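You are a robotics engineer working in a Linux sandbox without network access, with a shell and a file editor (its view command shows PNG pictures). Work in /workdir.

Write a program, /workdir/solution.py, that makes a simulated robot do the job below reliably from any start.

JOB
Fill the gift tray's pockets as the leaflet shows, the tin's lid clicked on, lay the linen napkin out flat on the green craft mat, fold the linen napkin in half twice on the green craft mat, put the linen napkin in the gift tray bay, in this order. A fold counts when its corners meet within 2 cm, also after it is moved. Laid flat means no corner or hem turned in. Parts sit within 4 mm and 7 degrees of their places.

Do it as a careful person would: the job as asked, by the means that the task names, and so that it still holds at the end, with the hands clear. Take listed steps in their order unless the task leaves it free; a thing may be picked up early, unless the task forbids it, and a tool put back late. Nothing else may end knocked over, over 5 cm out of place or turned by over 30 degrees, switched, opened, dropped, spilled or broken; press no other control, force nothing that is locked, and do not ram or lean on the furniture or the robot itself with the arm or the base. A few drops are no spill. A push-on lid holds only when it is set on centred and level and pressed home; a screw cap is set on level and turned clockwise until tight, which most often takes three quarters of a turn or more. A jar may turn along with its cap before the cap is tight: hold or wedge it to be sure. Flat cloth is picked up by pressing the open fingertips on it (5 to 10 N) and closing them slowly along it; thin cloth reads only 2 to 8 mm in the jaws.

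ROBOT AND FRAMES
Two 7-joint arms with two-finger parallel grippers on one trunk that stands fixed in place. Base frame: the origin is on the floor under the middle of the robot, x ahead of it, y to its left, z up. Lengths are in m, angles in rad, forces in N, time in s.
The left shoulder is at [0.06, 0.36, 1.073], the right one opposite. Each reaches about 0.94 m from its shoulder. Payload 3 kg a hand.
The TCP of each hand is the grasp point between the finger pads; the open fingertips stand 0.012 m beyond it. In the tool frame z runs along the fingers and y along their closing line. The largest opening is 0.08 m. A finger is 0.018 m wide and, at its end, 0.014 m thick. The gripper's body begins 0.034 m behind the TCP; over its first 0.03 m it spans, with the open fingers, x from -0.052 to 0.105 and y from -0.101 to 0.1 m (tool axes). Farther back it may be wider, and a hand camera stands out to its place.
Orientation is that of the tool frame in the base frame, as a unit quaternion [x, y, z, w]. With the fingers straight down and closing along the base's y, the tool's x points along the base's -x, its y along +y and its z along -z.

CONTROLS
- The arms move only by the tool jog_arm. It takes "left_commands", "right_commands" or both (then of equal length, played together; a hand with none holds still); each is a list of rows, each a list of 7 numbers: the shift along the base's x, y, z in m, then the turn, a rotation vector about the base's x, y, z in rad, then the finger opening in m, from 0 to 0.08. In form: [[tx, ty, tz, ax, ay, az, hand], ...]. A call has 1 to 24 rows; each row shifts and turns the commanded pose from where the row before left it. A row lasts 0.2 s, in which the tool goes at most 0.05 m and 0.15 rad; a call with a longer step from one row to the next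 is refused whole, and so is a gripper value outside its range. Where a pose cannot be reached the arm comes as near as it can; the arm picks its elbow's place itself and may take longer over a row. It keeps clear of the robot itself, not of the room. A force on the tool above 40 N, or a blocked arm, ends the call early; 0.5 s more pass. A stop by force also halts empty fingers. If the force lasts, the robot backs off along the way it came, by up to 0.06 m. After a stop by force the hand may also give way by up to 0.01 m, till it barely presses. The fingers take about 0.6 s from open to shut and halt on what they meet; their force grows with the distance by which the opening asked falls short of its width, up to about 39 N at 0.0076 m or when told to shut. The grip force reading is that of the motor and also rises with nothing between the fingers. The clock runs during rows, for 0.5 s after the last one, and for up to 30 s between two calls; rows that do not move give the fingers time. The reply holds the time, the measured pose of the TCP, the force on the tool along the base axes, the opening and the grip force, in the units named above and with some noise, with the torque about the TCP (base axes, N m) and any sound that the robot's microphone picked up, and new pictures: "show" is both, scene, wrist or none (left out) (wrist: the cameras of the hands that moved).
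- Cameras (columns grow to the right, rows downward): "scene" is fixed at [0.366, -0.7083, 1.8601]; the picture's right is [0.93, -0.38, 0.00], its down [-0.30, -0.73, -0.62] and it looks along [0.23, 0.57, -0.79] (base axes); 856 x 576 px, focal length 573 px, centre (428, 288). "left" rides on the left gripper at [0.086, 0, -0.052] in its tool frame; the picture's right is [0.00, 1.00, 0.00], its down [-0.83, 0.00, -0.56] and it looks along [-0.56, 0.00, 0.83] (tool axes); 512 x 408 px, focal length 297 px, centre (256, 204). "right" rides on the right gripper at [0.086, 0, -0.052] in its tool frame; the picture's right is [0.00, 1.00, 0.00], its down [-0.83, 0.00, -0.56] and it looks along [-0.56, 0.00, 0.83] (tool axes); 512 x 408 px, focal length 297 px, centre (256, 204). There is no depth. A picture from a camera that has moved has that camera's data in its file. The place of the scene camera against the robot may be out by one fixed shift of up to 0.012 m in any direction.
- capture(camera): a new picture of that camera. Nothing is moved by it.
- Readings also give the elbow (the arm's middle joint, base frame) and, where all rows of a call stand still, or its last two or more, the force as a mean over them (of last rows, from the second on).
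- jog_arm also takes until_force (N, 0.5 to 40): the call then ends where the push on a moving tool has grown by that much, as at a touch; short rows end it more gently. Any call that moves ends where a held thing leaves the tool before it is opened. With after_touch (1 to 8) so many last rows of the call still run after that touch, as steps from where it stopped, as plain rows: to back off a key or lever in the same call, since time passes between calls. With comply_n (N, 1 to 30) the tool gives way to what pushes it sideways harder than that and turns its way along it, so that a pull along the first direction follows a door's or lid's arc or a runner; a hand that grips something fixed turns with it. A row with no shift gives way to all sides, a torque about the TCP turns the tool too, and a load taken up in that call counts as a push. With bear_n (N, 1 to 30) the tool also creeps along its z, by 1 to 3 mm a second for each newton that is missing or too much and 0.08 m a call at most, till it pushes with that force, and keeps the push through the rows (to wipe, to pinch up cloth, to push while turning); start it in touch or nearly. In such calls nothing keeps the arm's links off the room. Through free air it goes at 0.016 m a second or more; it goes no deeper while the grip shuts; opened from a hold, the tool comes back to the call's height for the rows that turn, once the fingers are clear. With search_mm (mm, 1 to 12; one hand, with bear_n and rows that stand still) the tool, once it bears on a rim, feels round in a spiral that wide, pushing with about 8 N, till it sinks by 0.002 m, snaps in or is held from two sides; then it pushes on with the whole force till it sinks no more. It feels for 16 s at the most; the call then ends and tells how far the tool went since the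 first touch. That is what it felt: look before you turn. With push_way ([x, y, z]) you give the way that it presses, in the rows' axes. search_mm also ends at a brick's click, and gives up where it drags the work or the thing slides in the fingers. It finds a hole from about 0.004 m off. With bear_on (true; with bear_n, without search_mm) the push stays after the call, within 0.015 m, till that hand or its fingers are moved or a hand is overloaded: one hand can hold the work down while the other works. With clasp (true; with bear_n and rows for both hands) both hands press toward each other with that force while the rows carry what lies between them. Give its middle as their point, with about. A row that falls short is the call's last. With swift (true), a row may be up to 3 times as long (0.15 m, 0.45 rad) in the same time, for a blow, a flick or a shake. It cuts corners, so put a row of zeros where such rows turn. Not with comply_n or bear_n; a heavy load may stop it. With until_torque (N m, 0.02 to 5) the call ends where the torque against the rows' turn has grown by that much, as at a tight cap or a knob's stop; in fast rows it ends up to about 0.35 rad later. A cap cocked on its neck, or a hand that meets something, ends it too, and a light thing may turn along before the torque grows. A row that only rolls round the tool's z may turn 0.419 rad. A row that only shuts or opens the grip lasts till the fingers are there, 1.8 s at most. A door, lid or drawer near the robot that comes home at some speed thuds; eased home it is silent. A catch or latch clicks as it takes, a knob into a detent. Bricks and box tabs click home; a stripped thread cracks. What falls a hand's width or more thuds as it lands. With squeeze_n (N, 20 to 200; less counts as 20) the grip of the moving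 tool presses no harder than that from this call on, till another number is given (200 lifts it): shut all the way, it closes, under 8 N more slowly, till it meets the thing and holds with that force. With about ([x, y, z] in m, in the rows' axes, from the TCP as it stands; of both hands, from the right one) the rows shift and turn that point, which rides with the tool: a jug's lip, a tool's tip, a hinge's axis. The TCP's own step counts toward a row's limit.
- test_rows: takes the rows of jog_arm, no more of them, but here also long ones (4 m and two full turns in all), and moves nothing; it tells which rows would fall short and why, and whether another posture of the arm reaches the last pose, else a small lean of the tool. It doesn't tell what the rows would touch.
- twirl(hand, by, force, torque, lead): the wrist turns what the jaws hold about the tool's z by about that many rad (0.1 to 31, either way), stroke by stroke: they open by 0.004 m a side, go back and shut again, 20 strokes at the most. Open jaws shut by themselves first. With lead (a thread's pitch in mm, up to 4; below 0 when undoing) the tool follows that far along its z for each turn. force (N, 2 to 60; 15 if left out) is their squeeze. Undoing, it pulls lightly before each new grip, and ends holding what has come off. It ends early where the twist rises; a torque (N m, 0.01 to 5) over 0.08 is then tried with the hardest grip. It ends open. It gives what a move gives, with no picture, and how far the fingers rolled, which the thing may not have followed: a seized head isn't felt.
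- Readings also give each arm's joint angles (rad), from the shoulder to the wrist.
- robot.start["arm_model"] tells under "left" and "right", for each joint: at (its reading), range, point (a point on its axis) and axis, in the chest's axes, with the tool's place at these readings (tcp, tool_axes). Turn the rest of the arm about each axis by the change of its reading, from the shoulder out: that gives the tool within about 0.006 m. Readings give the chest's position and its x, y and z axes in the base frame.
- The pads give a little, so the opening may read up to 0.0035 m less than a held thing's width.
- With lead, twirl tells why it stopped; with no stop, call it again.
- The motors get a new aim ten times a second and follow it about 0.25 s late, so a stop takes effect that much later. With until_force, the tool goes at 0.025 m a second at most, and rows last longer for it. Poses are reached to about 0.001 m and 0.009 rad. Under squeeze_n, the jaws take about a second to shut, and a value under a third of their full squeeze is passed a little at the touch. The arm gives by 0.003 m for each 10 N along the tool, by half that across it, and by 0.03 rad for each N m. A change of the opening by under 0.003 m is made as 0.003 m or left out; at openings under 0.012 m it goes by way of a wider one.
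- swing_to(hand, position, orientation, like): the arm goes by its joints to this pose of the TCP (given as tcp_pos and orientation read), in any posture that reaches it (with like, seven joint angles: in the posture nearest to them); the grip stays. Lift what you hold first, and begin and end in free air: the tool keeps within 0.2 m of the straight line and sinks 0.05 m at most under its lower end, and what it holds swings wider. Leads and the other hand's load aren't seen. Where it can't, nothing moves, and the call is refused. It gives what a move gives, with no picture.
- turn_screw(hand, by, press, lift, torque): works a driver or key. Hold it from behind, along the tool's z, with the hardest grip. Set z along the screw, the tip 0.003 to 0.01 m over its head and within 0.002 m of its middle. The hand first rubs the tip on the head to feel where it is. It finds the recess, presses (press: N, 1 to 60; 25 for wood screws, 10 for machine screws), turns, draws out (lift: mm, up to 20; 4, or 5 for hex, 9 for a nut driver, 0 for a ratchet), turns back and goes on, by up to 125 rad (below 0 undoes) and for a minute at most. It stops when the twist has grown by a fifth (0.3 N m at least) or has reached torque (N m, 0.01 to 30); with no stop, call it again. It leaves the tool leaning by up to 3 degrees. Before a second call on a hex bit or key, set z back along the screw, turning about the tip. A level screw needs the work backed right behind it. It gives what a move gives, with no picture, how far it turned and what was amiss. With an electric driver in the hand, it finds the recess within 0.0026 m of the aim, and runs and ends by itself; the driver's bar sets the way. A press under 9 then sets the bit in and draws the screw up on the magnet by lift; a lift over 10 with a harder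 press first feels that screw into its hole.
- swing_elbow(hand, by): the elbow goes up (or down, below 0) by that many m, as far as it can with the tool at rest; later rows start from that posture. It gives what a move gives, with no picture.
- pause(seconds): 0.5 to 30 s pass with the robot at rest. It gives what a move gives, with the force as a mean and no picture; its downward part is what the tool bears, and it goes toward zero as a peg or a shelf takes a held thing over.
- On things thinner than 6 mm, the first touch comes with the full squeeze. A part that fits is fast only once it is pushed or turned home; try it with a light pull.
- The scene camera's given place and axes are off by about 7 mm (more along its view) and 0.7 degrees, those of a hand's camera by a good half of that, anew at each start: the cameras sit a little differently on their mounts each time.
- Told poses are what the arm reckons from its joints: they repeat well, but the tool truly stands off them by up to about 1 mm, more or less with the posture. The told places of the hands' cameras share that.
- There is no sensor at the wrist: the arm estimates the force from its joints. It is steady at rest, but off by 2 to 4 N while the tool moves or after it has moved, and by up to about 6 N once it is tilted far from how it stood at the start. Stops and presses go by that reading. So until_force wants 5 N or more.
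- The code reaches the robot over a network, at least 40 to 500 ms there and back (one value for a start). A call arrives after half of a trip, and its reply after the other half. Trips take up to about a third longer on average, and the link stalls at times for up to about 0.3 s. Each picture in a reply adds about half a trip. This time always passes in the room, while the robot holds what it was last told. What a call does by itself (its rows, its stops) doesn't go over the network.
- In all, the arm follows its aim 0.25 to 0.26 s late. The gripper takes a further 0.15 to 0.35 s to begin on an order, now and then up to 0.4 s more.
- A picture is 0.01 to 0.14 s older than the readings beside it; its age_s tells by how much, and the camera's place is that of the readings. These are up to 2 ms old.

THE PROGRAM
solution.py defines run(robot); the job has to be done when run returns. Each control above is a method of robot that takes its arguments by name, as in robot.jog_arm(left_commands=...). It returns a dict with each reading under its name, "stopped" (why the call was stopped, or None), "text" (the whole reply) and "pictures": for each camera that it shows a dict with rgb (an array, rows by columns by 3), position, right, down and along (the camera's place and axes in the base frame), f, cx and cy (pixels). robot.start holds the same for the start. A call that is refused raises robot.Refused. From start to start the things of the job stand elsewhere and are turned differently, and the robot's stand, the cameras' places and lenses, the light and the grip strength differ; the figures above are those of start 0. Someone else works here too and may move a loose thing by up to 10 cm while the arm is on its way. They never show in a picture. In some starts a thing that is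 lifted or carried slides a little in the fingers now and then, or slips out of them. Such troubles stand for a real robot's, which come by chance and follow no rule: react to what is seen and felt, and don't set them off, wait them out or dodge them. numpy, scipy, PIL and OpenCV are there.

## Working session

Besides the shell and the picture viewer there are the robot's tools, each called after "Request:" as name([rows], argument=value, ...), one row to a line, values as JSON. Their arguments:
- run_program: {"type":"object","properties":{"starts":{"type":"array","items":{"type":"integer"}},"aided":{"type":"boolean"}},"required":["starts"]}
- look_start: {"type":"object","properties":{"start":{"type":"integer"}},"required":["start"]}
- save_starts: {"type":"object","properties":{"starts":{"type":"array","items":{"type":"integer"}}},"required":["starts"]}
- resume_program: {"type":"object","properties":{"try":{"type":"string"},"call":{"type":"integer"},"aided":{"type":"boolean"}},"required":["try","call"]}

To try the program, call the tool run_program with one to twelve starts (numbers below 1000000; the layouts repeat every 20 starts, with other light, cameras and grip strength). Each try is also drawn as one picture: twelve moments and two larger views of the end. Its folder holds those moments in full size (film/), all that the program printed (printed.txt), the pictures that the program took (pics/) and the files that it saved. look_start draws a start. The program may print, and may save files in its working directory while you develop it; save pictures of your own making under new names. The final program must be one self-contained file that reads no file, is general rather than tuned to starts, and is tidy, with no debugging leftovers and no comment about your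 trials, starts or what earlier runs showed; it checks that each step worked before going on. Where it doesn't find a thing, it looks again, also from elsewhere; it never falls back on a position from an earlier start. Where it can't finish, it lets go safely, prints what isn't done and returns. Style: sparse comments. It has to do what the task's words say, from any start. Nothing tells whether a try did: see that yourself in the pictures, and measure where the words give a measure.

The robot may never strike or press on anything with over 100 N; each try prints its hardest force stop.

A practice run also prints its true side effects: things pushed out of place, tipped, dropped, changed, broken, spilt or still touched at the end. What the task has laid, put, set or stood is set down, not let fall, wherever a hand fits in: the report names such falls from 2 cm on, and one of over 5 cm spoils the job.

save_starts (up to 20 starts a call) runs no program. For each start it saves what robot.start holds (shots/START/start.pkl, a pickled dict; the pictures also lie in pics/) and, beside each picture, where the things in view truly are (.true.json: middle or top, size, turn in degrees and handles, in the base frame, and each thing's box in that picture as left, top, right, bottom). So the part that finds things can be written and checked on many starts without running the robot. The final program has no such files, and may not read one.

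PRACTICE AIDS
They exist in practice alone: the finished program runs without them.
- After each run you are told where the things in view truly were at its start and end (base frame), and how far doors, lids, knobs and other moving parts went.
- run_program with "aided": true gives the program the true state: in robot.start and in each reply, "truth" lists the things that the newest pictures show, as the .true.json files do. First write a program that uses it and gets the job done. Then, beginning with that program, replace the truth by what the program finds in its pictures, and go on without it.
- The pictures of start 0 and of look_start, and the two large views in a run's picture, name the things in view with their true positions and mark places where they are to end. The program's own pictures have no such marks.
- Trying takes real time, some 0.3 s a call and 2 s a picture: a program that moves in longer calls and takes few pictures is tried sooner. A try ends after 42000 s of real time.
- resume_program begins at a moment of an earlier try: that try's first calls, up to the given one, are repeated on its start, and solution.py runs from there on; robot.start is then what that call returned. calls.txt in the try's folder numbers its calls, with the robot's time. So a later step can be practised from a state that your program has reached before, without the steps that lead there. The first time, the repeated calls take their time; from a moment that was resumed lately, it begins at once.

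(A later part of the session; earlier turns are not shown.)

```bash
cd /workdir; cat src/core.py
```

```text
"""Packs the gift tray, then lays out, folds and stows the napkin."""
import contextlib
import itertools

import cv2
import numpy as np
from scipy import ndimage
from scipy.optimize import least_squares
from scipy.spatial.transform import Rotation as Rot

HANDS = ("left", "right")
BENCH = 0.74
TIPS = 0.012
OPEN = 0.08
SQUARE = np.pi / 2
DOWN = Rot.from_quat([0, 1, 0, 0])
UP = np.array([0.0, 0.0, 1.0])
CAMERA_AT = np.array([0.086, 0.0, -0.052])
SHOULDER = {"left": np.array([0.06, 0.36, 1.073]), "right": np.array([0.06, -0.36, 1.073])}
norm = np.linalg.norm


class Trouble(Exception):
    """A step did not work."""


SETBACKS = Trouble, ValueError, cv2.error


# ---------------------------------------------------------------- geometry

def unit(v):
    v = np.asarray(v, float)
    return v / max(norm(v), 1e-12)


def heading(angle):
    return np.array([np.cos(angle), np.sin(angle)])


def bearing(v):
    return float(np.arctan2(v[1], v[0]))


def across(v):
    return np.array([-v[1], v[0]])


def wrap(angle, period=2 * np.pi):
    return (angle + period / 2) % period - period / 2


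def at(xy, z):
    return np.array([xy[0], xy[1], z], float)


def upright(yaw=0.0, lean=0.0):
    """Fingers down, the camera behind the heading yaw, fingertips swung ahead by lean."""
    return Rot.from_euler("z", yaw) * Rot.from_euler("y", -lean) * DOWN


def radial(hand, xy):
    return bearing(np.asarray(xy)[:2] - SHOULDER[hand][:2])


def stretch(hand, pos, rot):
    """Distance from the shoulder to the wrist."""
    z = rot.apply(UP)
    v = np.asarray(pos) - 0.207 * z - SHOULDER[hand]
    axial = v @ z
    return float(np.hypot(axial, norm(v - axial * z) - 0.088))


def wrist_room(hand, xy, yaw):
    """Angle left to the nearer stop of the last joint; yaw is not wrapped."""
    turn = (yaw - radial(hand, xy)) * (1 if hand == "left" else -1)
    return min(2.07 - turn, turn + 3.64)


def reaching(hand, pos, wanted):
    """The orientation nearest to the wanted one that the arm reaches comfortably."""
    side = at(across(heading(radial(hand, pos))), 0.0)
    tried = []
    for lean in sorted(np.radians(np.arange(-30, 76, 2)), key=abs):
        tried.append(Rot.from_rotvec(-lean * side) * wanted)
        if 0.27 <= stretch(hand, pos, tried[-1]) <= 0.69:
            return tried[-1]
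    return min(tried, key=lambda rot: abs(stretch(hand, pos, rot) - 0.5))


def easy_yaw(hand, xy, yaw, period=np.pi, turn=0.0):
    """The equivalent yaw that suits the wrist best, also after a further turn."""
    return min((yaw + k * period for k in range(-4, 5)), key=lambda y: abs(y + turn / 2 - radial(hand, xy))
               + 30 * max(0.0, 0.3 - min(wrist_room(hand, xy, y), wrist_room(hand, xy, y + turn))))


class View:
    """A picture with the pose of its camera."""

    def __init__(self, picture, mount=None, opening=OPEN):
        self.rgb = np.asarray(picture["rgb"])
        self.light = np.log(cv2.GaussianBlur(self.rgb.astype(np.float32), (0, 0), 0.7) + 4)
        self.told = np.array(picture["position"], float), Rot.from_matrix(
            np.array([picture["right"], picture["down"], picture["along"]], float).T).as_matrix()
        self.f, self.centre = picture["f"], np.array([picture["cx"], picture["cy"]]) - 0.5
        self.size = self.rgb.shape[1::-1]
        self.opening, self.clear = opening, self.unhidden(opening)
        self.correct(np.zeros(6) if mount is None else mount)

    def unhidden(self, opening):
        """One where neither the hand's own fingers nor the picture's border are near."""
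        mask = np.zeros(self.size[::-1], np.uint8)
        mask[3:-3, 3:-3] = 1
        axes = np.array([[0, 1, 0], [-0.829, 0, -0.559], [-0.559, 0, 0.829]])
        for side in (-1, 1):
            box = np.array([[x, side * (opening / 2 + y), z] for x in (-0.013, 0.013) for y, z in
                            ((-0.002, 0.014), (0.018, 0.014), (-0.002, -0.034), (0.036, -0.034))])
            q = (box - CAMERA_AT) @ axes.T
            cv2.fillConvexPoly(mask, cv2.convexHull(np.int32(q[:, :2] / q[:, 2:] * self.f + self.centre)), 0)
        return np.float32(mask)

    def correct(self, mount):
        pos, axes = self.told
        self.pos = pos + axes @ mount[:3]
        self.axes = axes @ Rot.from_rotvec(mount[3:]).as_matrix()

    def project(self, points):
        q = (np.asarray(points, float) - self.pos) @ self.axes
        return q[..., :2] / np.maximum(q[..., 2:], 1e-4) * self.f + self.centre

    def ray(self, pixels):
        q = (np.asarray(pixels, float) - self.centre) / self.f
        return np.concatenate([q, np.ones_like(q[..., :1])], -1) @ self.axes.T

    def on_plane(self, pixels, z):
        d = self.ray(pixels)
        return self.pos + d * (z - self.pos[2]) / np.minimum(d[..., 2:], -1e-6)

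    def sample(self, image, pixels):
        p = np.asarray(pixels, np.float32)
        grid = p.reshape(-1, p.shape[-2], 2)
        out = cv2.remap(image, grid[..., 0], grid[..., 1], cv2.INTER_LINEAR, borderValue=0)
        return out.reshape(p.shape[:-1] + image.shape[2:])


class Chart:
    """A level raster over the bench: columns run along x, rows along y."""

    def __init__(self, middle, half, step):
        self.step = step
        self.origin = np.asarray(middle, float)[:2] - half
        n = np.round(2 * np.broadcast_to(half, 2) / step).astype(int) + 1
        self.xy = self.origin + step * np.stack(np.meshgrid(np.arange(n[0]), np.arange(n[1])), -1)

    def draw(self, view, image, z):
        points = np.concatenate([self.xy, np.full(self.xy.shape[:2] + (1,), z)], -1)
        return view.sample(image, view.project(points))

    def world(self, cells):
        return self.origin + self.step * np.asarray(cells, float)

    def cell(self, xy):
        return (np.asarray(xy, float) - self.origin) / self.step


# ---------------------------------------------------------------- the robot

class Rig:
    """Both arms, moved through absolute poses."""

    def __init__(self, robot):
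        self.robot = robot
        self.state = dict(robot.start)
        self.grip = {h: OPEN for h in HANDS}
        self.mount = {h: np.zeros(6) for h in HANDS}
        self.heard = ""
        dbg_init(self)  #DBG
        self.aim = {h: (self.pos(h), self.rot(h)) for h in HANDS}

    def call(self, control, **arguments):
        try:
            reply = getattr(self.robot, control)(**arguments)
        except self.robot.Refused as refusal:
            raise Trouble(f"{control} was refused: {refusal}") from refusal
        self.state.update(reply)
        self.heard += "".join(line for line in reply["text"].lower().splitlines() if "sound" in line or "heard" in line)
        dbg_call(self, control, arguments, reply)  #DBG
        return reply

    def pos(self, hand):
        return np.array(self.state[hand + "_tcp_pos"], float)

    def rot(self, hand):
        return Rot.from_quat(self.state[hand + "_orientation"])

    def force(self, hand):
        return np.array(self.state[hand + "_contact_force"], float)

    def width(self, hand):
        return float(self.state[hand + "_grip_width"])

    def grip_force(self, hand):
        return float(self.state[hand + "_finger_force"])

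    def joints(self, hand):
        return np.array(self.state[hand + "_joint angles"], float)

    def yaw(self, hand):
        """The hand's yaw, unwrapped the way its last joint stands."""
        y = self.rot(hand).apply([0, 1, 0])
        rough = radial(hand, self.pos(hand)) + self.joints(hand)[6] * (1 if hand == "left" else -1)
        return rough + wrap(bearing(y) - np.pi / 2 - rough)

    def look(self, hand):
        return View(self.call("capture", camera=hand)["pictures"][hand], self.mount[hand], self.width(hand))

    def play(self, rows, **options):
        """Sends rows in as many calls as needed; returns why they stopped, or None."""
        for first in range(0, len(next(iter(rows.values()))), 24):
            batch = {h: np.array(r[first:first + 24], float) for h, r in rows.items()}
            stopped = self.call("jog_arm", **{h + "_commands": r.tolist() for h, r in batch.items()}, **options)["stopped"]
            for h, r in batch.items():
                pos, rot = self.aim[h]
                for row in r:
                    pos, rot = pos + row[:3], Rot.from_rotvec(row[3:6]) * rot
                self.aim[h], self.grip[h] = (pos, rot), float(r[-1, 6])
                if not stopped and (norm(pos - self.pos(h)) > 0.014 or (rot * self.rot(h).inv()).magnitude() > 0.12):
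                    stopped = "fell short"
                    log("FELL SHORT", h, pos)  #DBG
            if stopped:
                self.aim.update({h: (self.pos(h), self.rot(h)) for h in rows})
                return stopped
        return None

    def settle(self, *hands):
        """At rest in free air, the measured pose is the commanded one."""
        self.aim.update({h: (self.pos(h), self.rot(h)) for h in hands})

    def travel(self, *stations, pace=0.048, **options):
        """Each station maps hands to (position, orientation, opening); None keeps a value."""
        hands = [h for h in HANDS if any(h in s for s in stations)]
        now = dict(self.aim)
        rows = {h: [] for h in hands}
        for station in stations:
            steps = {}
            for h in hands:
                pos, rot, grip = (*station.get(h, ()), None, None, None)[:3]
                pos = now[h][0] if pos is None else np.asarray(pos, float)
                rot = now[h][1] if rot is None else rot
                if grip is not None:
                    self.grip[h] = float(np.clip(grip, 0.0, OPEN))
                steps[h] = np.r_[pos - now[h][0], (rot * now[h][1].inv()).as_rotvec()]
                now[h] = pos, rot
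            need = max(max(norm(s[:3]) / station.get("pace", pace), norm(s[3:]) / 0.145) for s in steps.values())
            n = max(int(np.ceil(need)), station.get("rows", 1))
            for h in hands:
                rows[h] += [np.r_[steps[h] / n, self.grip[h]]] * n
        return self.play(rows, **options)

    def route(self, hand, pos, yaw, lean=None, grip=None):
        """Stations of a straight move in which the wrist turns the way its joint allows."""
        start, pos, yaw0 = self.pos(hand), np.asarray(pos, float), self.yaw(hand)
        goal = reaching(hand, pos, upright(yaw)) if lean is None else upright(yaw, lean)
        tilt0 = (upright(yaw0).inv() * self.rot(hand)).as_rotvec()
        tilt1 = (upright(yaw).inv() * goal).as_rotvec()
        n = int(np.ceil(abs(yaw - yaw0) / 1.4)) or 1
        return [{hand: (start + t * (pos - start),
                        upright(yaw0 + t * (yaw - yaw0)) * Rot.from_rotvec(tilt0 + t * (tilt1 - tilt0)), grip)}
                for t in np.arange(1, n + 1) / n]

    def swing(self, hand, pos, rot, bends):
        """Goes by the joints into the plain posture, the elbow and wrist bent about so. Tells whether the arm could."""
        turn = radial(hand, pos) * (-1 if hand == "left" else 1)
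        try:
            self.call("swing_to", hand=hand, position=pos.tolist(), orientation=rot.as_quat().tolist(),
                      like=[turn, 0.0, 0.0, bends[0], 0.0, bends[1], bends[2]])
        except Trouble as e:  #DBG
            log("REFUSED swing", e)  #DBG
            return False  #DBG
        except Trouble:  #FINAL
            return False  #FINAL
        self.settle(hand)
        return True

    def untwist(self, hand):
        """High above the bench, brings the arm back to its plain posture if it has left it."""
        q = self.joints(hand)
        if self.pos(hand)[2] > 1.0 and max(abs(q[2]), abs(q[4]) / 1.5) > 0.7:
            self.swing(hand, *self.aim[hand], q[[3, 5, 6]])

    def unjam(self, hand):
        """Swings an arm that is caught at a joint's stop up into its plain posture."""
        way = radial(hand, self.pos(hand))
        return any(self.swing(hand, at(SHOULDER[hand][:2] + out * heading(way), z), upright(way), (2.0, 1.1, 0.0))
                   for out, z in ((0.55, 1.25), (0.42, 1.3), (0.62, 1.12), (0.48, 1.05)))

    def reach(self, hand, *goal, **options):
        """A straight move through free air, made again from the plain posture where it falls short."""
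        stopped = self.travel(*self.route(hand, *goal), **options)
        if stopped == "fell short" and self.unjam(hand):
            stopped = self.travel(*self.route(hand, *goal), **options)
        return stopped

    def go(self, hand, pos=None, rot=None, grip=None, **options):
        return self.travel({hand: (pos, rot, grip)}, **options)


def viewpoint(camera, yaw, lean):
    """Where the TCP is when the hand's camera is at this place."""
    return np.asarray(camera, float) - upright(yaw, lean).apply(CAMERA_AT)
```

```bash
cd /workdir; cat src/cloth.py | sed -n 1,360p
```

```text
# ---------------------------------------------------------------- handling the napkin

TOUCH = MAT + TIPS
OTHER = {"left": "right", "right": "left"}
FLANK = {"left": 1, "right": -1}
FACING = {"left": np.radians(-90), "right": np.radians(107)}
SWEEP = {"left": np.radians([-125, -58]), "right": np.radians([85, 133])}
HIGHEST = {"left": 1.5, "right": 1.44}
LOWEST = {"left": 1.0, "right": 1.04}
RAISED = np.radians(34)
BITE = 0.051
INSET = 0.016
BIAS = {"left": 0.0, "right": -0.002}
ROUNDS = 10


def aslant(way, pitch):
    """Fingers toward this bearing and this far above level, the camera on top."""
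    return upright(way + np.pi, -SQUARE - pitch)


def stance(hand, xy, yaw, floor=MAT, lean=0.0):
    """The pose that presses both fingertips down at xy, or None where it is out of reach."""
    for lean in sorted(np.radians(np.arange(-31, 23)), key=lambda a: abs(a - lean)):
        ahead = TIPS * np.sin(lean) - 0.007 * np.clip(lean / 0.1, -1, 1)
        pos = at(xy - ahead * heading(yaw), floor - 0.0007 + TIPS * np.cos(lean) + 0.007 * abs(np.sin(lean)))
        if 0.26 < stretch(hand, pos, upright(yaw, lean)) < 0.694:
            return pos, upright(yaw, lean), lean
    return None


def into_reach(xy):
    """The least shift that lets the right hand pinch at this place."""
    away = xy - SHOULDER["right"][:2]
    return -unit(away) * max(norm(away) - 0.808, 0)


def near_lean(xy):
    """Close to the shoulder, leaning back keeps the left wrist off its stop."""
    return -0.2 * (norm(xy - SHOULDER["left"][:2]) < 0.44)


class Pinch:
    """Where and how a hand pinches; slide is the way it goes while it shuts."""

    def __init__(self, hand, xy, yaw, opening, slide=(0, 0), floor=MAT, lean=0.0):
        self.hand, self.xy, self.yaw, self.opening = hand, np.asarray(xy, float), yaw, opening
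        self.slide = np.asarray(slide, float)
        self.pose = stance(hand, self.xy, yaw, floor, lean)


def side_pinch(hand, xy, inward, bite, floor=MAT, lean=0.0):
    """Closes evenly along a side with the camera outside, a little askew where the arm reaches no other way."""
    yaw = easy_yaw(hand, xy, bearing(inward), 2 * np.pi)
    pinches = [Pinch(hand, xy, yaw + FLANK[hand] * skew, bite, floor=floor, lean=lean) for skew in np.arange(0, 0.5, 0.06)]
    return next((p for p in pinches if p.pose), pinches[0])


def closing(opening, steps, slide=(0, 0)):
    """Rows that shut the fingers slowly; the slight rocking keeps the rows from waiting on the fingers."""
    openings = [*np.linspace(opening, 0.013, steps)[1:], 0.0, 0.0, 0.0]
    return [[*np.divide(slide, len(openings)), 0, 0, 0, 0.02 * (-1) ** i, o] for i, o in enumerate(openings)]


class Hold:
    """Cloth held taut between both hands. Its angle is the bearing from the right hand to the left one, its height the left hand's."""

    def __init__(self, rig, width=None, leans=(0.0, 0.0), rise=0.0):
        span = (rig.pos("left") - rig.pos("right"))[:2]
        self.angle, self.width, self.rise = bearing(span), width or norm(span), rise
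        self.leans, self.yaws = dict(zip(HANDS, leans)), {h: rig.yaw(h) - self.angle for h in HANDS}

    def station(self, xy, z, angle, roll=0.0, width=None):
        station = {}
        for hand in HANDS:
            pos = at(xy + FLANK[hand] * (width or self.width) / 2 * heading(angle), z + self.rise * (hand == "right"))
            rot = Rot.from_rotvec(at(-roll * heading(angle), 0)) * upright(angle + self.yaws[hand], self.leans[hand])
            station[hand] = pos, reaching(hand, pos, rot)
        return station

    def within_reach(self, xy, z, angle, roll):
        for _ in range(40):
            pos, rot = self.station(xy, z, angle, roll)["right"]
            if stretch("right", pos, rot) <= 0.692:
                break
            xy = xy - 0.005 * heading(radial("right", pos) * (z > 0.9))
        return xy


class Napkin:
    """The work on the napkin."""

    def __init__(self, rig, packer):
        self.rig, self.packer = rig, packer
        self.mat, self.place, self.spot = None, None, None
        self.stage, self.dog_ear, self.leeway, self.bites = "heaped", None, 0.0, []

    @property
    def one_layer(self):
        """What a single layer reads in the jaws; a hard grip presses it thinner."""
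        most = 0.00185 if self.rig.grip_force("left") > 40 else 0.00205
        return float(np.median([bite for bite in self.bites if 0.00165 < bite < most] or [0.0017]))

    @property
    def tray(self):
        return self.packer.tray

    @property
    def bay(self):
        return Frame(self.tray.world(BAY), self.tray.yaw, (0.106, 0.108))

    # ------------------------------------------------------------ looking

    def view_from(self, xy, height):
        rig, xy, lean = self.rig, np.asarray(xy, float), np.radians(-20)
        yaw = float(np.clip(radial("left", xy), -0.3, 0.3))
        pos = viewpoint(at(xy - heading(yaw) * height * 0.15, MAT + height), yaw, lean)
        while stretch("left", pos, upright(yaw, lean)) > 0.68:
            pos, lean = pos - at(heading(radial("left", pos)) * 0.015, 0), lean + 0.03
        rig.reach("left", pos, yaw, lean, OPEN)
        rig.untwist("left")
        return rig.look("left")

    def find_mat(self):
        """Finds the mat, the napkin's place at the corner that both arms reach, and the spot where the napkin is hung."""
        views, guess = [], self.tray.world([0.12, 0.48])
        for _ in range(4):
            views.append(self.view_from(guess - [0.02, 0], 0.58))
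            for mat in map(green_area, (views[-1:], views)):
                if mat is not None and mat.half.min() > 0.255:
                    self.mat, self.place = mat, Frame(mat.world(0.012 - mat.half), mat.yaw, (0, 0))
                    self.spot = np.array([0.48, np.clip(mat.centre[1] - 0.2, 0.12, 0.17)])
                    while norm(self.place.world([0, SIDE]) - SHOULDER["left"][:2]) < 0.29 or self.place.centre[0] < 0.33:
                        self.place.centre = self.place.world([0.005, 0])
                    log("mat", mat.centre, mat.yaw, mat.half, "origin", self.place.centre)  #DBG
                    return
            guess = np.array([0.6, 0.4]) if mat is None else mat.centre
        raise Trouble("the mat was not found")

    def outline(self, view, z):
        mask = napkin_pixels(view, self.mat, self.packer.brown)
        shape = None if mask is None else Outline(view, mask, z)
        if shape is not None:  #DBG
            dbg_shape(self, shape)  #DBG
        return shape

    def survey(self, xy, height=0.44, z=MAT + 0.002):
        for guess, above in ((xy, height), (self.mat.centre, 0.56), (self.tray.world([0.2, 0.06]), 0.5), (self.tray.centre, 0.5)):
            shape = self.outline(self.view_from(guess, above), z)
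            if shape is not None and (shape.seen.mean() < 0.98 or norm(shape.centre - guess) > 0.12):
                shape = self.outline(self.view_from(shape.centre, height + 0.03), z)
            if shape is not None and shape.area > 0.004:
                return shape
        raise Trouble("the napkin was not found")

    def sight(self, hand, turn, z, top, depth):
        """What the hand's camera, at this height, sees of the hanging cloth from top down."""
        rot = aslant(FACING[hand] + 0.4 * turn, RAISED)
        pos = at(self.spot - 0.27 * heading(FACING[hand] + turn), z) - rot.apply(CAMERA_AT)
        self.move({hand: (at(pos, max(pos[2], LOWEST[hand])), rot, OPEN)}, {"rows": 1})
        return Screen(self.rig.look(hand), at(self.spot, top), depth)

    # ------------------------------------------------------------ moves

    def move(self, *stations, **options):
        stopped = self.rig.travel(*stations, **options)
        if stopped:
            raise Trouble(f"a move ended early: {stopped}")

    def lifted(self, hand, by, shift=(0, 0)):
        """The pose of a hand that rises from where it aims."""
        pos, rot = self.rig.aim[hand]
        return pos + at(shift, by), reaching(hand, pos + at(shift, by), rot)

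    def park(self):
        """Takes the right hand out of the way, past the left one if need be."""
        rig = self.rig
        for _ in range(3):
            pos = rig.pos("right")
            if not rig.travel({"right": (at(pos - [0, 0.03, 0], max(pos[2], 0.88)),)}, *rig.route("right", at([0.40, self.tray.centre[1] - 0.32], 1.02), 0.3, 0.0)):
                break
            rig.travel(*rig.route("left", at([0.5, min(rig.pos("left")[1] + 0.1, 0.7)], max(rig.pos("left")[2], 1.1)), 0.3))
            rig.untwist("left")
            rig.unjam("right")
        rig.untwist("right")

    def hover(self, pinches, above=0.05):
        if any(p.pose is None for p in pinches):
            raise Trouble("the napkin is out of reach")
        wide = 0.04 * (len(pinches) > 1)
        for p in sorted(pinches, key=lambda p: p.hand):
            self.move(*self.rig.route(p.hand, p.pose[0] + [0, FLANK[p.hand] * wide, above + wide / 2], p.yaw, p.pose[2], p.opening))
        self.move(*({p.hand: (p.pose[0] + UP * z, p.pose[1]) for p in pinches} | {"pace": 0.03} for z in (0.04, 0.018)))
        self.rig.settle(*(p.hand for p in pinches))

    def pinch(self, *pinches, above=0.05):
        """Sets the fingertips down and closes them along the cloth, without a rest in between."""
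        rig, rows = self.rig, {}
        self.hover(pinches, above)
        for p in pinches:
            down = np.r_[p.pose[0] - rig.pos(p.hand), (p.pose[1] * rig.rot(p.hand).inv()).as_rotvec()]
            rows[p.hand] = [[*(down * t), p.opening] for t in (0.4, 0.3, 0.2, 0.1)] + closing(p.opening, int(p.opening / 0.0065), p.slide)
        rig.play(rows, squeeze_n=200)
        for p in pinches: rig.look(p.hand)  #DBG
        rig.travel({p.hand: (rig.pos(p.hand) + UP * 0.025,) for p in pinches} | {"pace": 0.013})
        return all(self.holds(p.hand) for p in pinches)

    def holds(self, hand):
        return self.rig.grip[hand] < 0.01 and self.rig.width(hand) >= 0.0011

    def check(self, *hands):
        for hand in hands:
            if not self.holds(hand):
                raise Trouble(f"the {hand} hand holds no cloth")

    def drop(self, *hands):
        self.rig.travel({h: (None, None, 0.04) for h in hands}, {h: self.lifted(h, 0.08) for h in hands})

    def abandon(self):
        """Sets down on the mat whatever the hands still hold, and takes them clear."""
        rig = self.rig
        holders = sorted(filter(self.holds, HANDS), key=lambda h: rig.pos(h)[2])
        if max(rig.pos(h)[2] for h in holders or HANDS) < TOUCH + 0.05:
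            holders = []
        for hand in HANDS:
            if hand not in holders[-1:]:
                pos = rig.pos(hand)
                aside = at(pos[:2] + [0, FLANK[hand] * 0.12 * (pos[2] > 0.95)], max(pos[2], 0.95))
                rig.travel({hand: (None, None, 0.05)}, {hand: (aside, reaching(hand, aside, rig.rot(hand)))})
        if "right" not in holders[-1:]:
            self.park()
        if "left" not in holders[-1:]:
            rig.reach("left", at(self.place.world([0.2, 0.42]), 1.15), 0.0)
        for hand in holders[-1:]:
            xy = self.place.world([0.1, 0.08] if hand == "right" else [0.2, 0.2])
            for place, z in ((rig.pos(hand), 1.25), (xy + [0.06, 0], 1.2), (xy, TOUCH + 0.03)):
                rig.reach(hand, at(place, z), radial(hand, place), pace=0.035)
            self.drop(hand)
            self.park()

    def glide(self, hold, xy, z, angle):
        """Carries the hold gently, rising first."""
        left, right = map(self.rig.pos, HANDS)
        start = np.r_[(left + right)[:2] / 2, hold.angle, norm((left - right)[:2]), left[2]]
        way = np.r_[xy, angle, hold.width, z] - start
        n = 4 + int(max(norm(way[:2]) + abs(way[2]) * hold.width / 2, abs(way[2]) * 0.35, abs(way[4])) / 0.03)
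        stations = []
        for t in np.arange(1, n + 1) / n:
            s = start + way * np.repeat([0.5 - 0.5 * np.cos(np.pi * t), np.sin(SQUARE * t)], (4, 1))
            stations.append(hold.station(s[:2], s[4], s[2], width=s[3]))
        self.move(*stations, {"rows": 3})
        self.rig.settle(*HANDS)
        self.check(*HANDS)

    def draw(self, hold, end, angle, path, pace=0.035, roll=0.0):
        """Lifts the cloth clear, then draws it toward the robot through distances from the end and heights, the fingertips trailing by roll."""
        steps = []
        for i, (distance, height) in enumerate(path):
            xy, trail = end + distance * self.mat.axes[0], roll * min(i / 2, 1)
            steps.append((hold.within_reach(xy, TOUCH + height, angle, trail), TOUCH + height, angle, trail))
        log("DRAW", [np.round(self.place.local(s[0]), 3).tolist() for s in steps])  #DBG
        self.glide(hold, *steps[0][:3])
        self.rig.look("left")  #DBG
        self.move(*(hold.station(*step) for step in steps[1:]), pace=pace)
        self.check(*HANDS)

    def shove(self, xy, yaw, path, floor, opening=OPEN, lean=0.0):
        """The left fingertips press on the cloth and take it along a path of places and turns."""
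        yaw = easy_yaw("left", xy, yaw, turn=path[-1][1])
        path = [(xy, 0.0)] + path
        presses = [Pinch("left", place, yaw + turn, opening, floor=floor, lean=lean) for place, turn in path]
        if any(p.pose is None for p in presses):
            raise Trouble("the napkin is out of reach")
        self.hover(presses[:1])
        stations = [{"left": b.pose[:2], "rows": int(max(norm(b.xy - a.xy) / 0.018, abs(b.yaw - a.yaw) / 0.12)) + 1} for a, b in zip(presses, presses[1:])]
        self.rig.travel({"left": presses[0].pose[:2], "pace": 0.005}, *stations, {"left": (presses[-1].pose[0] + UP * 0.06,), "pace": 0.025})

    # ------------------------------------------------------------ opening it out in the air

    def grab(self, shape, by_top):
        """The left hand takes the napkin and hangs it up: a heap by its top, a folded one by its top layer at the open corner."""
        rig, folded = self.rig, self.stage == "folded"
        core = shape.core(0.025 if folded else 0.04)
        wanted = shape.centre if by_top else shape.quad[2 if folded else 3 if self.dog_ear is None else self.dog_ear]
        beyond = np.abs(norm(core - SHOULDER["left"][:2], axis=1) - 0.59) - 0.23
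        on_rim = self.tray.holds(core, -0.045) & ~self.bay.holds(core, 0.045)
        xy = core[np.argmin(norm(core - wanted, axis=1) + 10 * np.maximum(beyond, 0) + on_rim)]
        floor = MAT + 0.003 * self.tray.holds(xy) + 0.001 * np.clip(SIDE ** 2 / shape.area - 1, 0, 4)
        yaw, lean = (self.tray.yaw - SQUARE, 0.0) if self.tray.holds(xy) else (radial("left", xy), near_lean(xy))
        pinches = [Pinch("left", xy, yaw, bite, floor=floor - deeper, lean=lean) for bite, deeper in ((0.035, 0), (0.06, 0), (0.07, 0.002))[not folded:]]
        if by_top and pinches[0].pose:
            pos, _, lean = pinches[0].pose
            self.move(*rig.route("left", pos + UP * 0.1, yaw, lean, 0.04))
            for height in (0.04, 0.02):
                if not self.holds("left"):
                    self.move({"left": (None, None, 0.04)}, {"left": (pos + UP * height,), "pace": 0.015}, {"left": (None, None, 0.0)}, squeeze_n=200)
        for pinch in pinches:
            if not self.holds("left"):
                self.pinch(pinch, above=0.08)
        self.check("left")
        self.stage = "heaped"
        self.move(*rig.route("left", at(xy + 0.1 * (self.spot - xy), 1.0), yaw), pace=0.035)
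        self.move(*rig.route("left", at(xy + 0.6 * (self.spot - xy), 1.25), 0.3), pace=0.035)
        self.move(*rig.route("left", at(self.spot, HIGHEST["left"]), SQUARE, np.radians(-60)), pace=0.035)

    def approach(self, hand, point, way, opening):
        """Brings the raised fingers round a point of the hanging cloth. Tells the way back."""
        way = np.clip(FACING[hand] + wrap(way - FACING[hand], np.pi), *SWEEP[hand])
        back = -at(heading(way), 0.25)
        self.move({hand: (point + 0.08 * back, aslant(way, RAISED), opening)}, {hand: (point + 0.04 * back,), "pace": 0.025},
                  {hand: (point,), "pace": 0.014})
        self.rig.look(hand)  #DBG
        return 0.12 * back * [1, 1, 0]

    def take(self, hand, point, way, opening, side=0, most=OPEN):
        """Closes on a point of the hanging cloth, the finger on that side at rest. Backs off from an empty or too thick bite."""
        back, aside = self.approach(hand, point, way, opening), at(across(heading(way)) * side * 0.45 * opening, 0)
        self.move(*({hand: (point + t * aside, None, opening * (1 - t))} for t in (0.2, 0.4, 0.6, 1) if side), {hand: (None, None, 0.0)}, squeeze_n=200)
        dbg_take(self.rig, hand, way)  #DBG
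        if side: self.rig.look(hand)  #DBG
        bite = self.rig.width(hand) * (self.holds(hand) and self.rig.grip_force(hand) > 1)
        if not 0 < bite < most:
            self.move({hand: (point, None, opening)}, {hand: (point + back,)})
        return bite

    def comb(self, hand, tip, way):
        """Draws the nearly shut fingers down over the hanging tip, which turns a dog-ear out."""
        tag("comb"); print("comb", end=" ")  #DBG
        back = self.approach(hand, tip + UP * 0.038, way, OPEN)
        self.move({hand: (None, None, 0.004)})
        self.rig.look(hand)  #DBG
        self.rig.travel({hand: (tip - UP * 0.04,)}, pace=0.005, until_force=12)
        self.rig.look(hand)  #DBG
        self.move({hand: (None, None, OPEN)}, {hand: (tip - UP * 0.04 + back,)})

    def level(self, middle, apart, rots):
        """Swings both hands about each other till they are level, never farther apart than the cloth allows."""
        rig = self.rig
        start, span = (rig.pos("left") + rig.pos("right")) / 2, rig.pos("left") - rig.pos("right")
        swing = Rot.align_vectors([[0, 1, 0]], [span])[0].as_rotvec()
        turns = {h: (rots[h] * rig.rot(h).inv()).as_rotvec() for h in HANDS}
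        stations = []
        for t in np.arange(1, 9) / 8:
            half = Rot.from_rotvec(swing * t).apply(span) * (1 + t * (apart / norm(span) - 1)) / 2
            stations.append({h: (start + t * (middle - start) + FLANK[h] * half, Rot.from_rotvec(turns[h] * t) * rig.rot(h)) for h in HANDS})
        self.move(*stations, pace=0.03)

    def lowest_tip(self, hand):
        """The lowest tip of what the other hand holds, and the bearing along which it lies."""
        top, screens = HIGHEST[OTHER[hand]], []
        for drop in (0.36, 0.22):
            screens = [self.sight(hand, 0, top - drop, top - 0.04, 0.48)]
            if low := screens[0].lowest():
                screens += [self.sight(hand, aside, min(low[0][2], 1.32), low[0][2] + 0.14, 0.2) for aside in (-0.42, 0.42)]
                break
        found = hanging_tip(screens)
        dbg_tip(self.rig, OTHER[hand], found)  #DBG
        if found is None or norm(found[0][:2] - self.spot) > 0.16 or not 0.11 < top - found[0][2] < 0.485:
```

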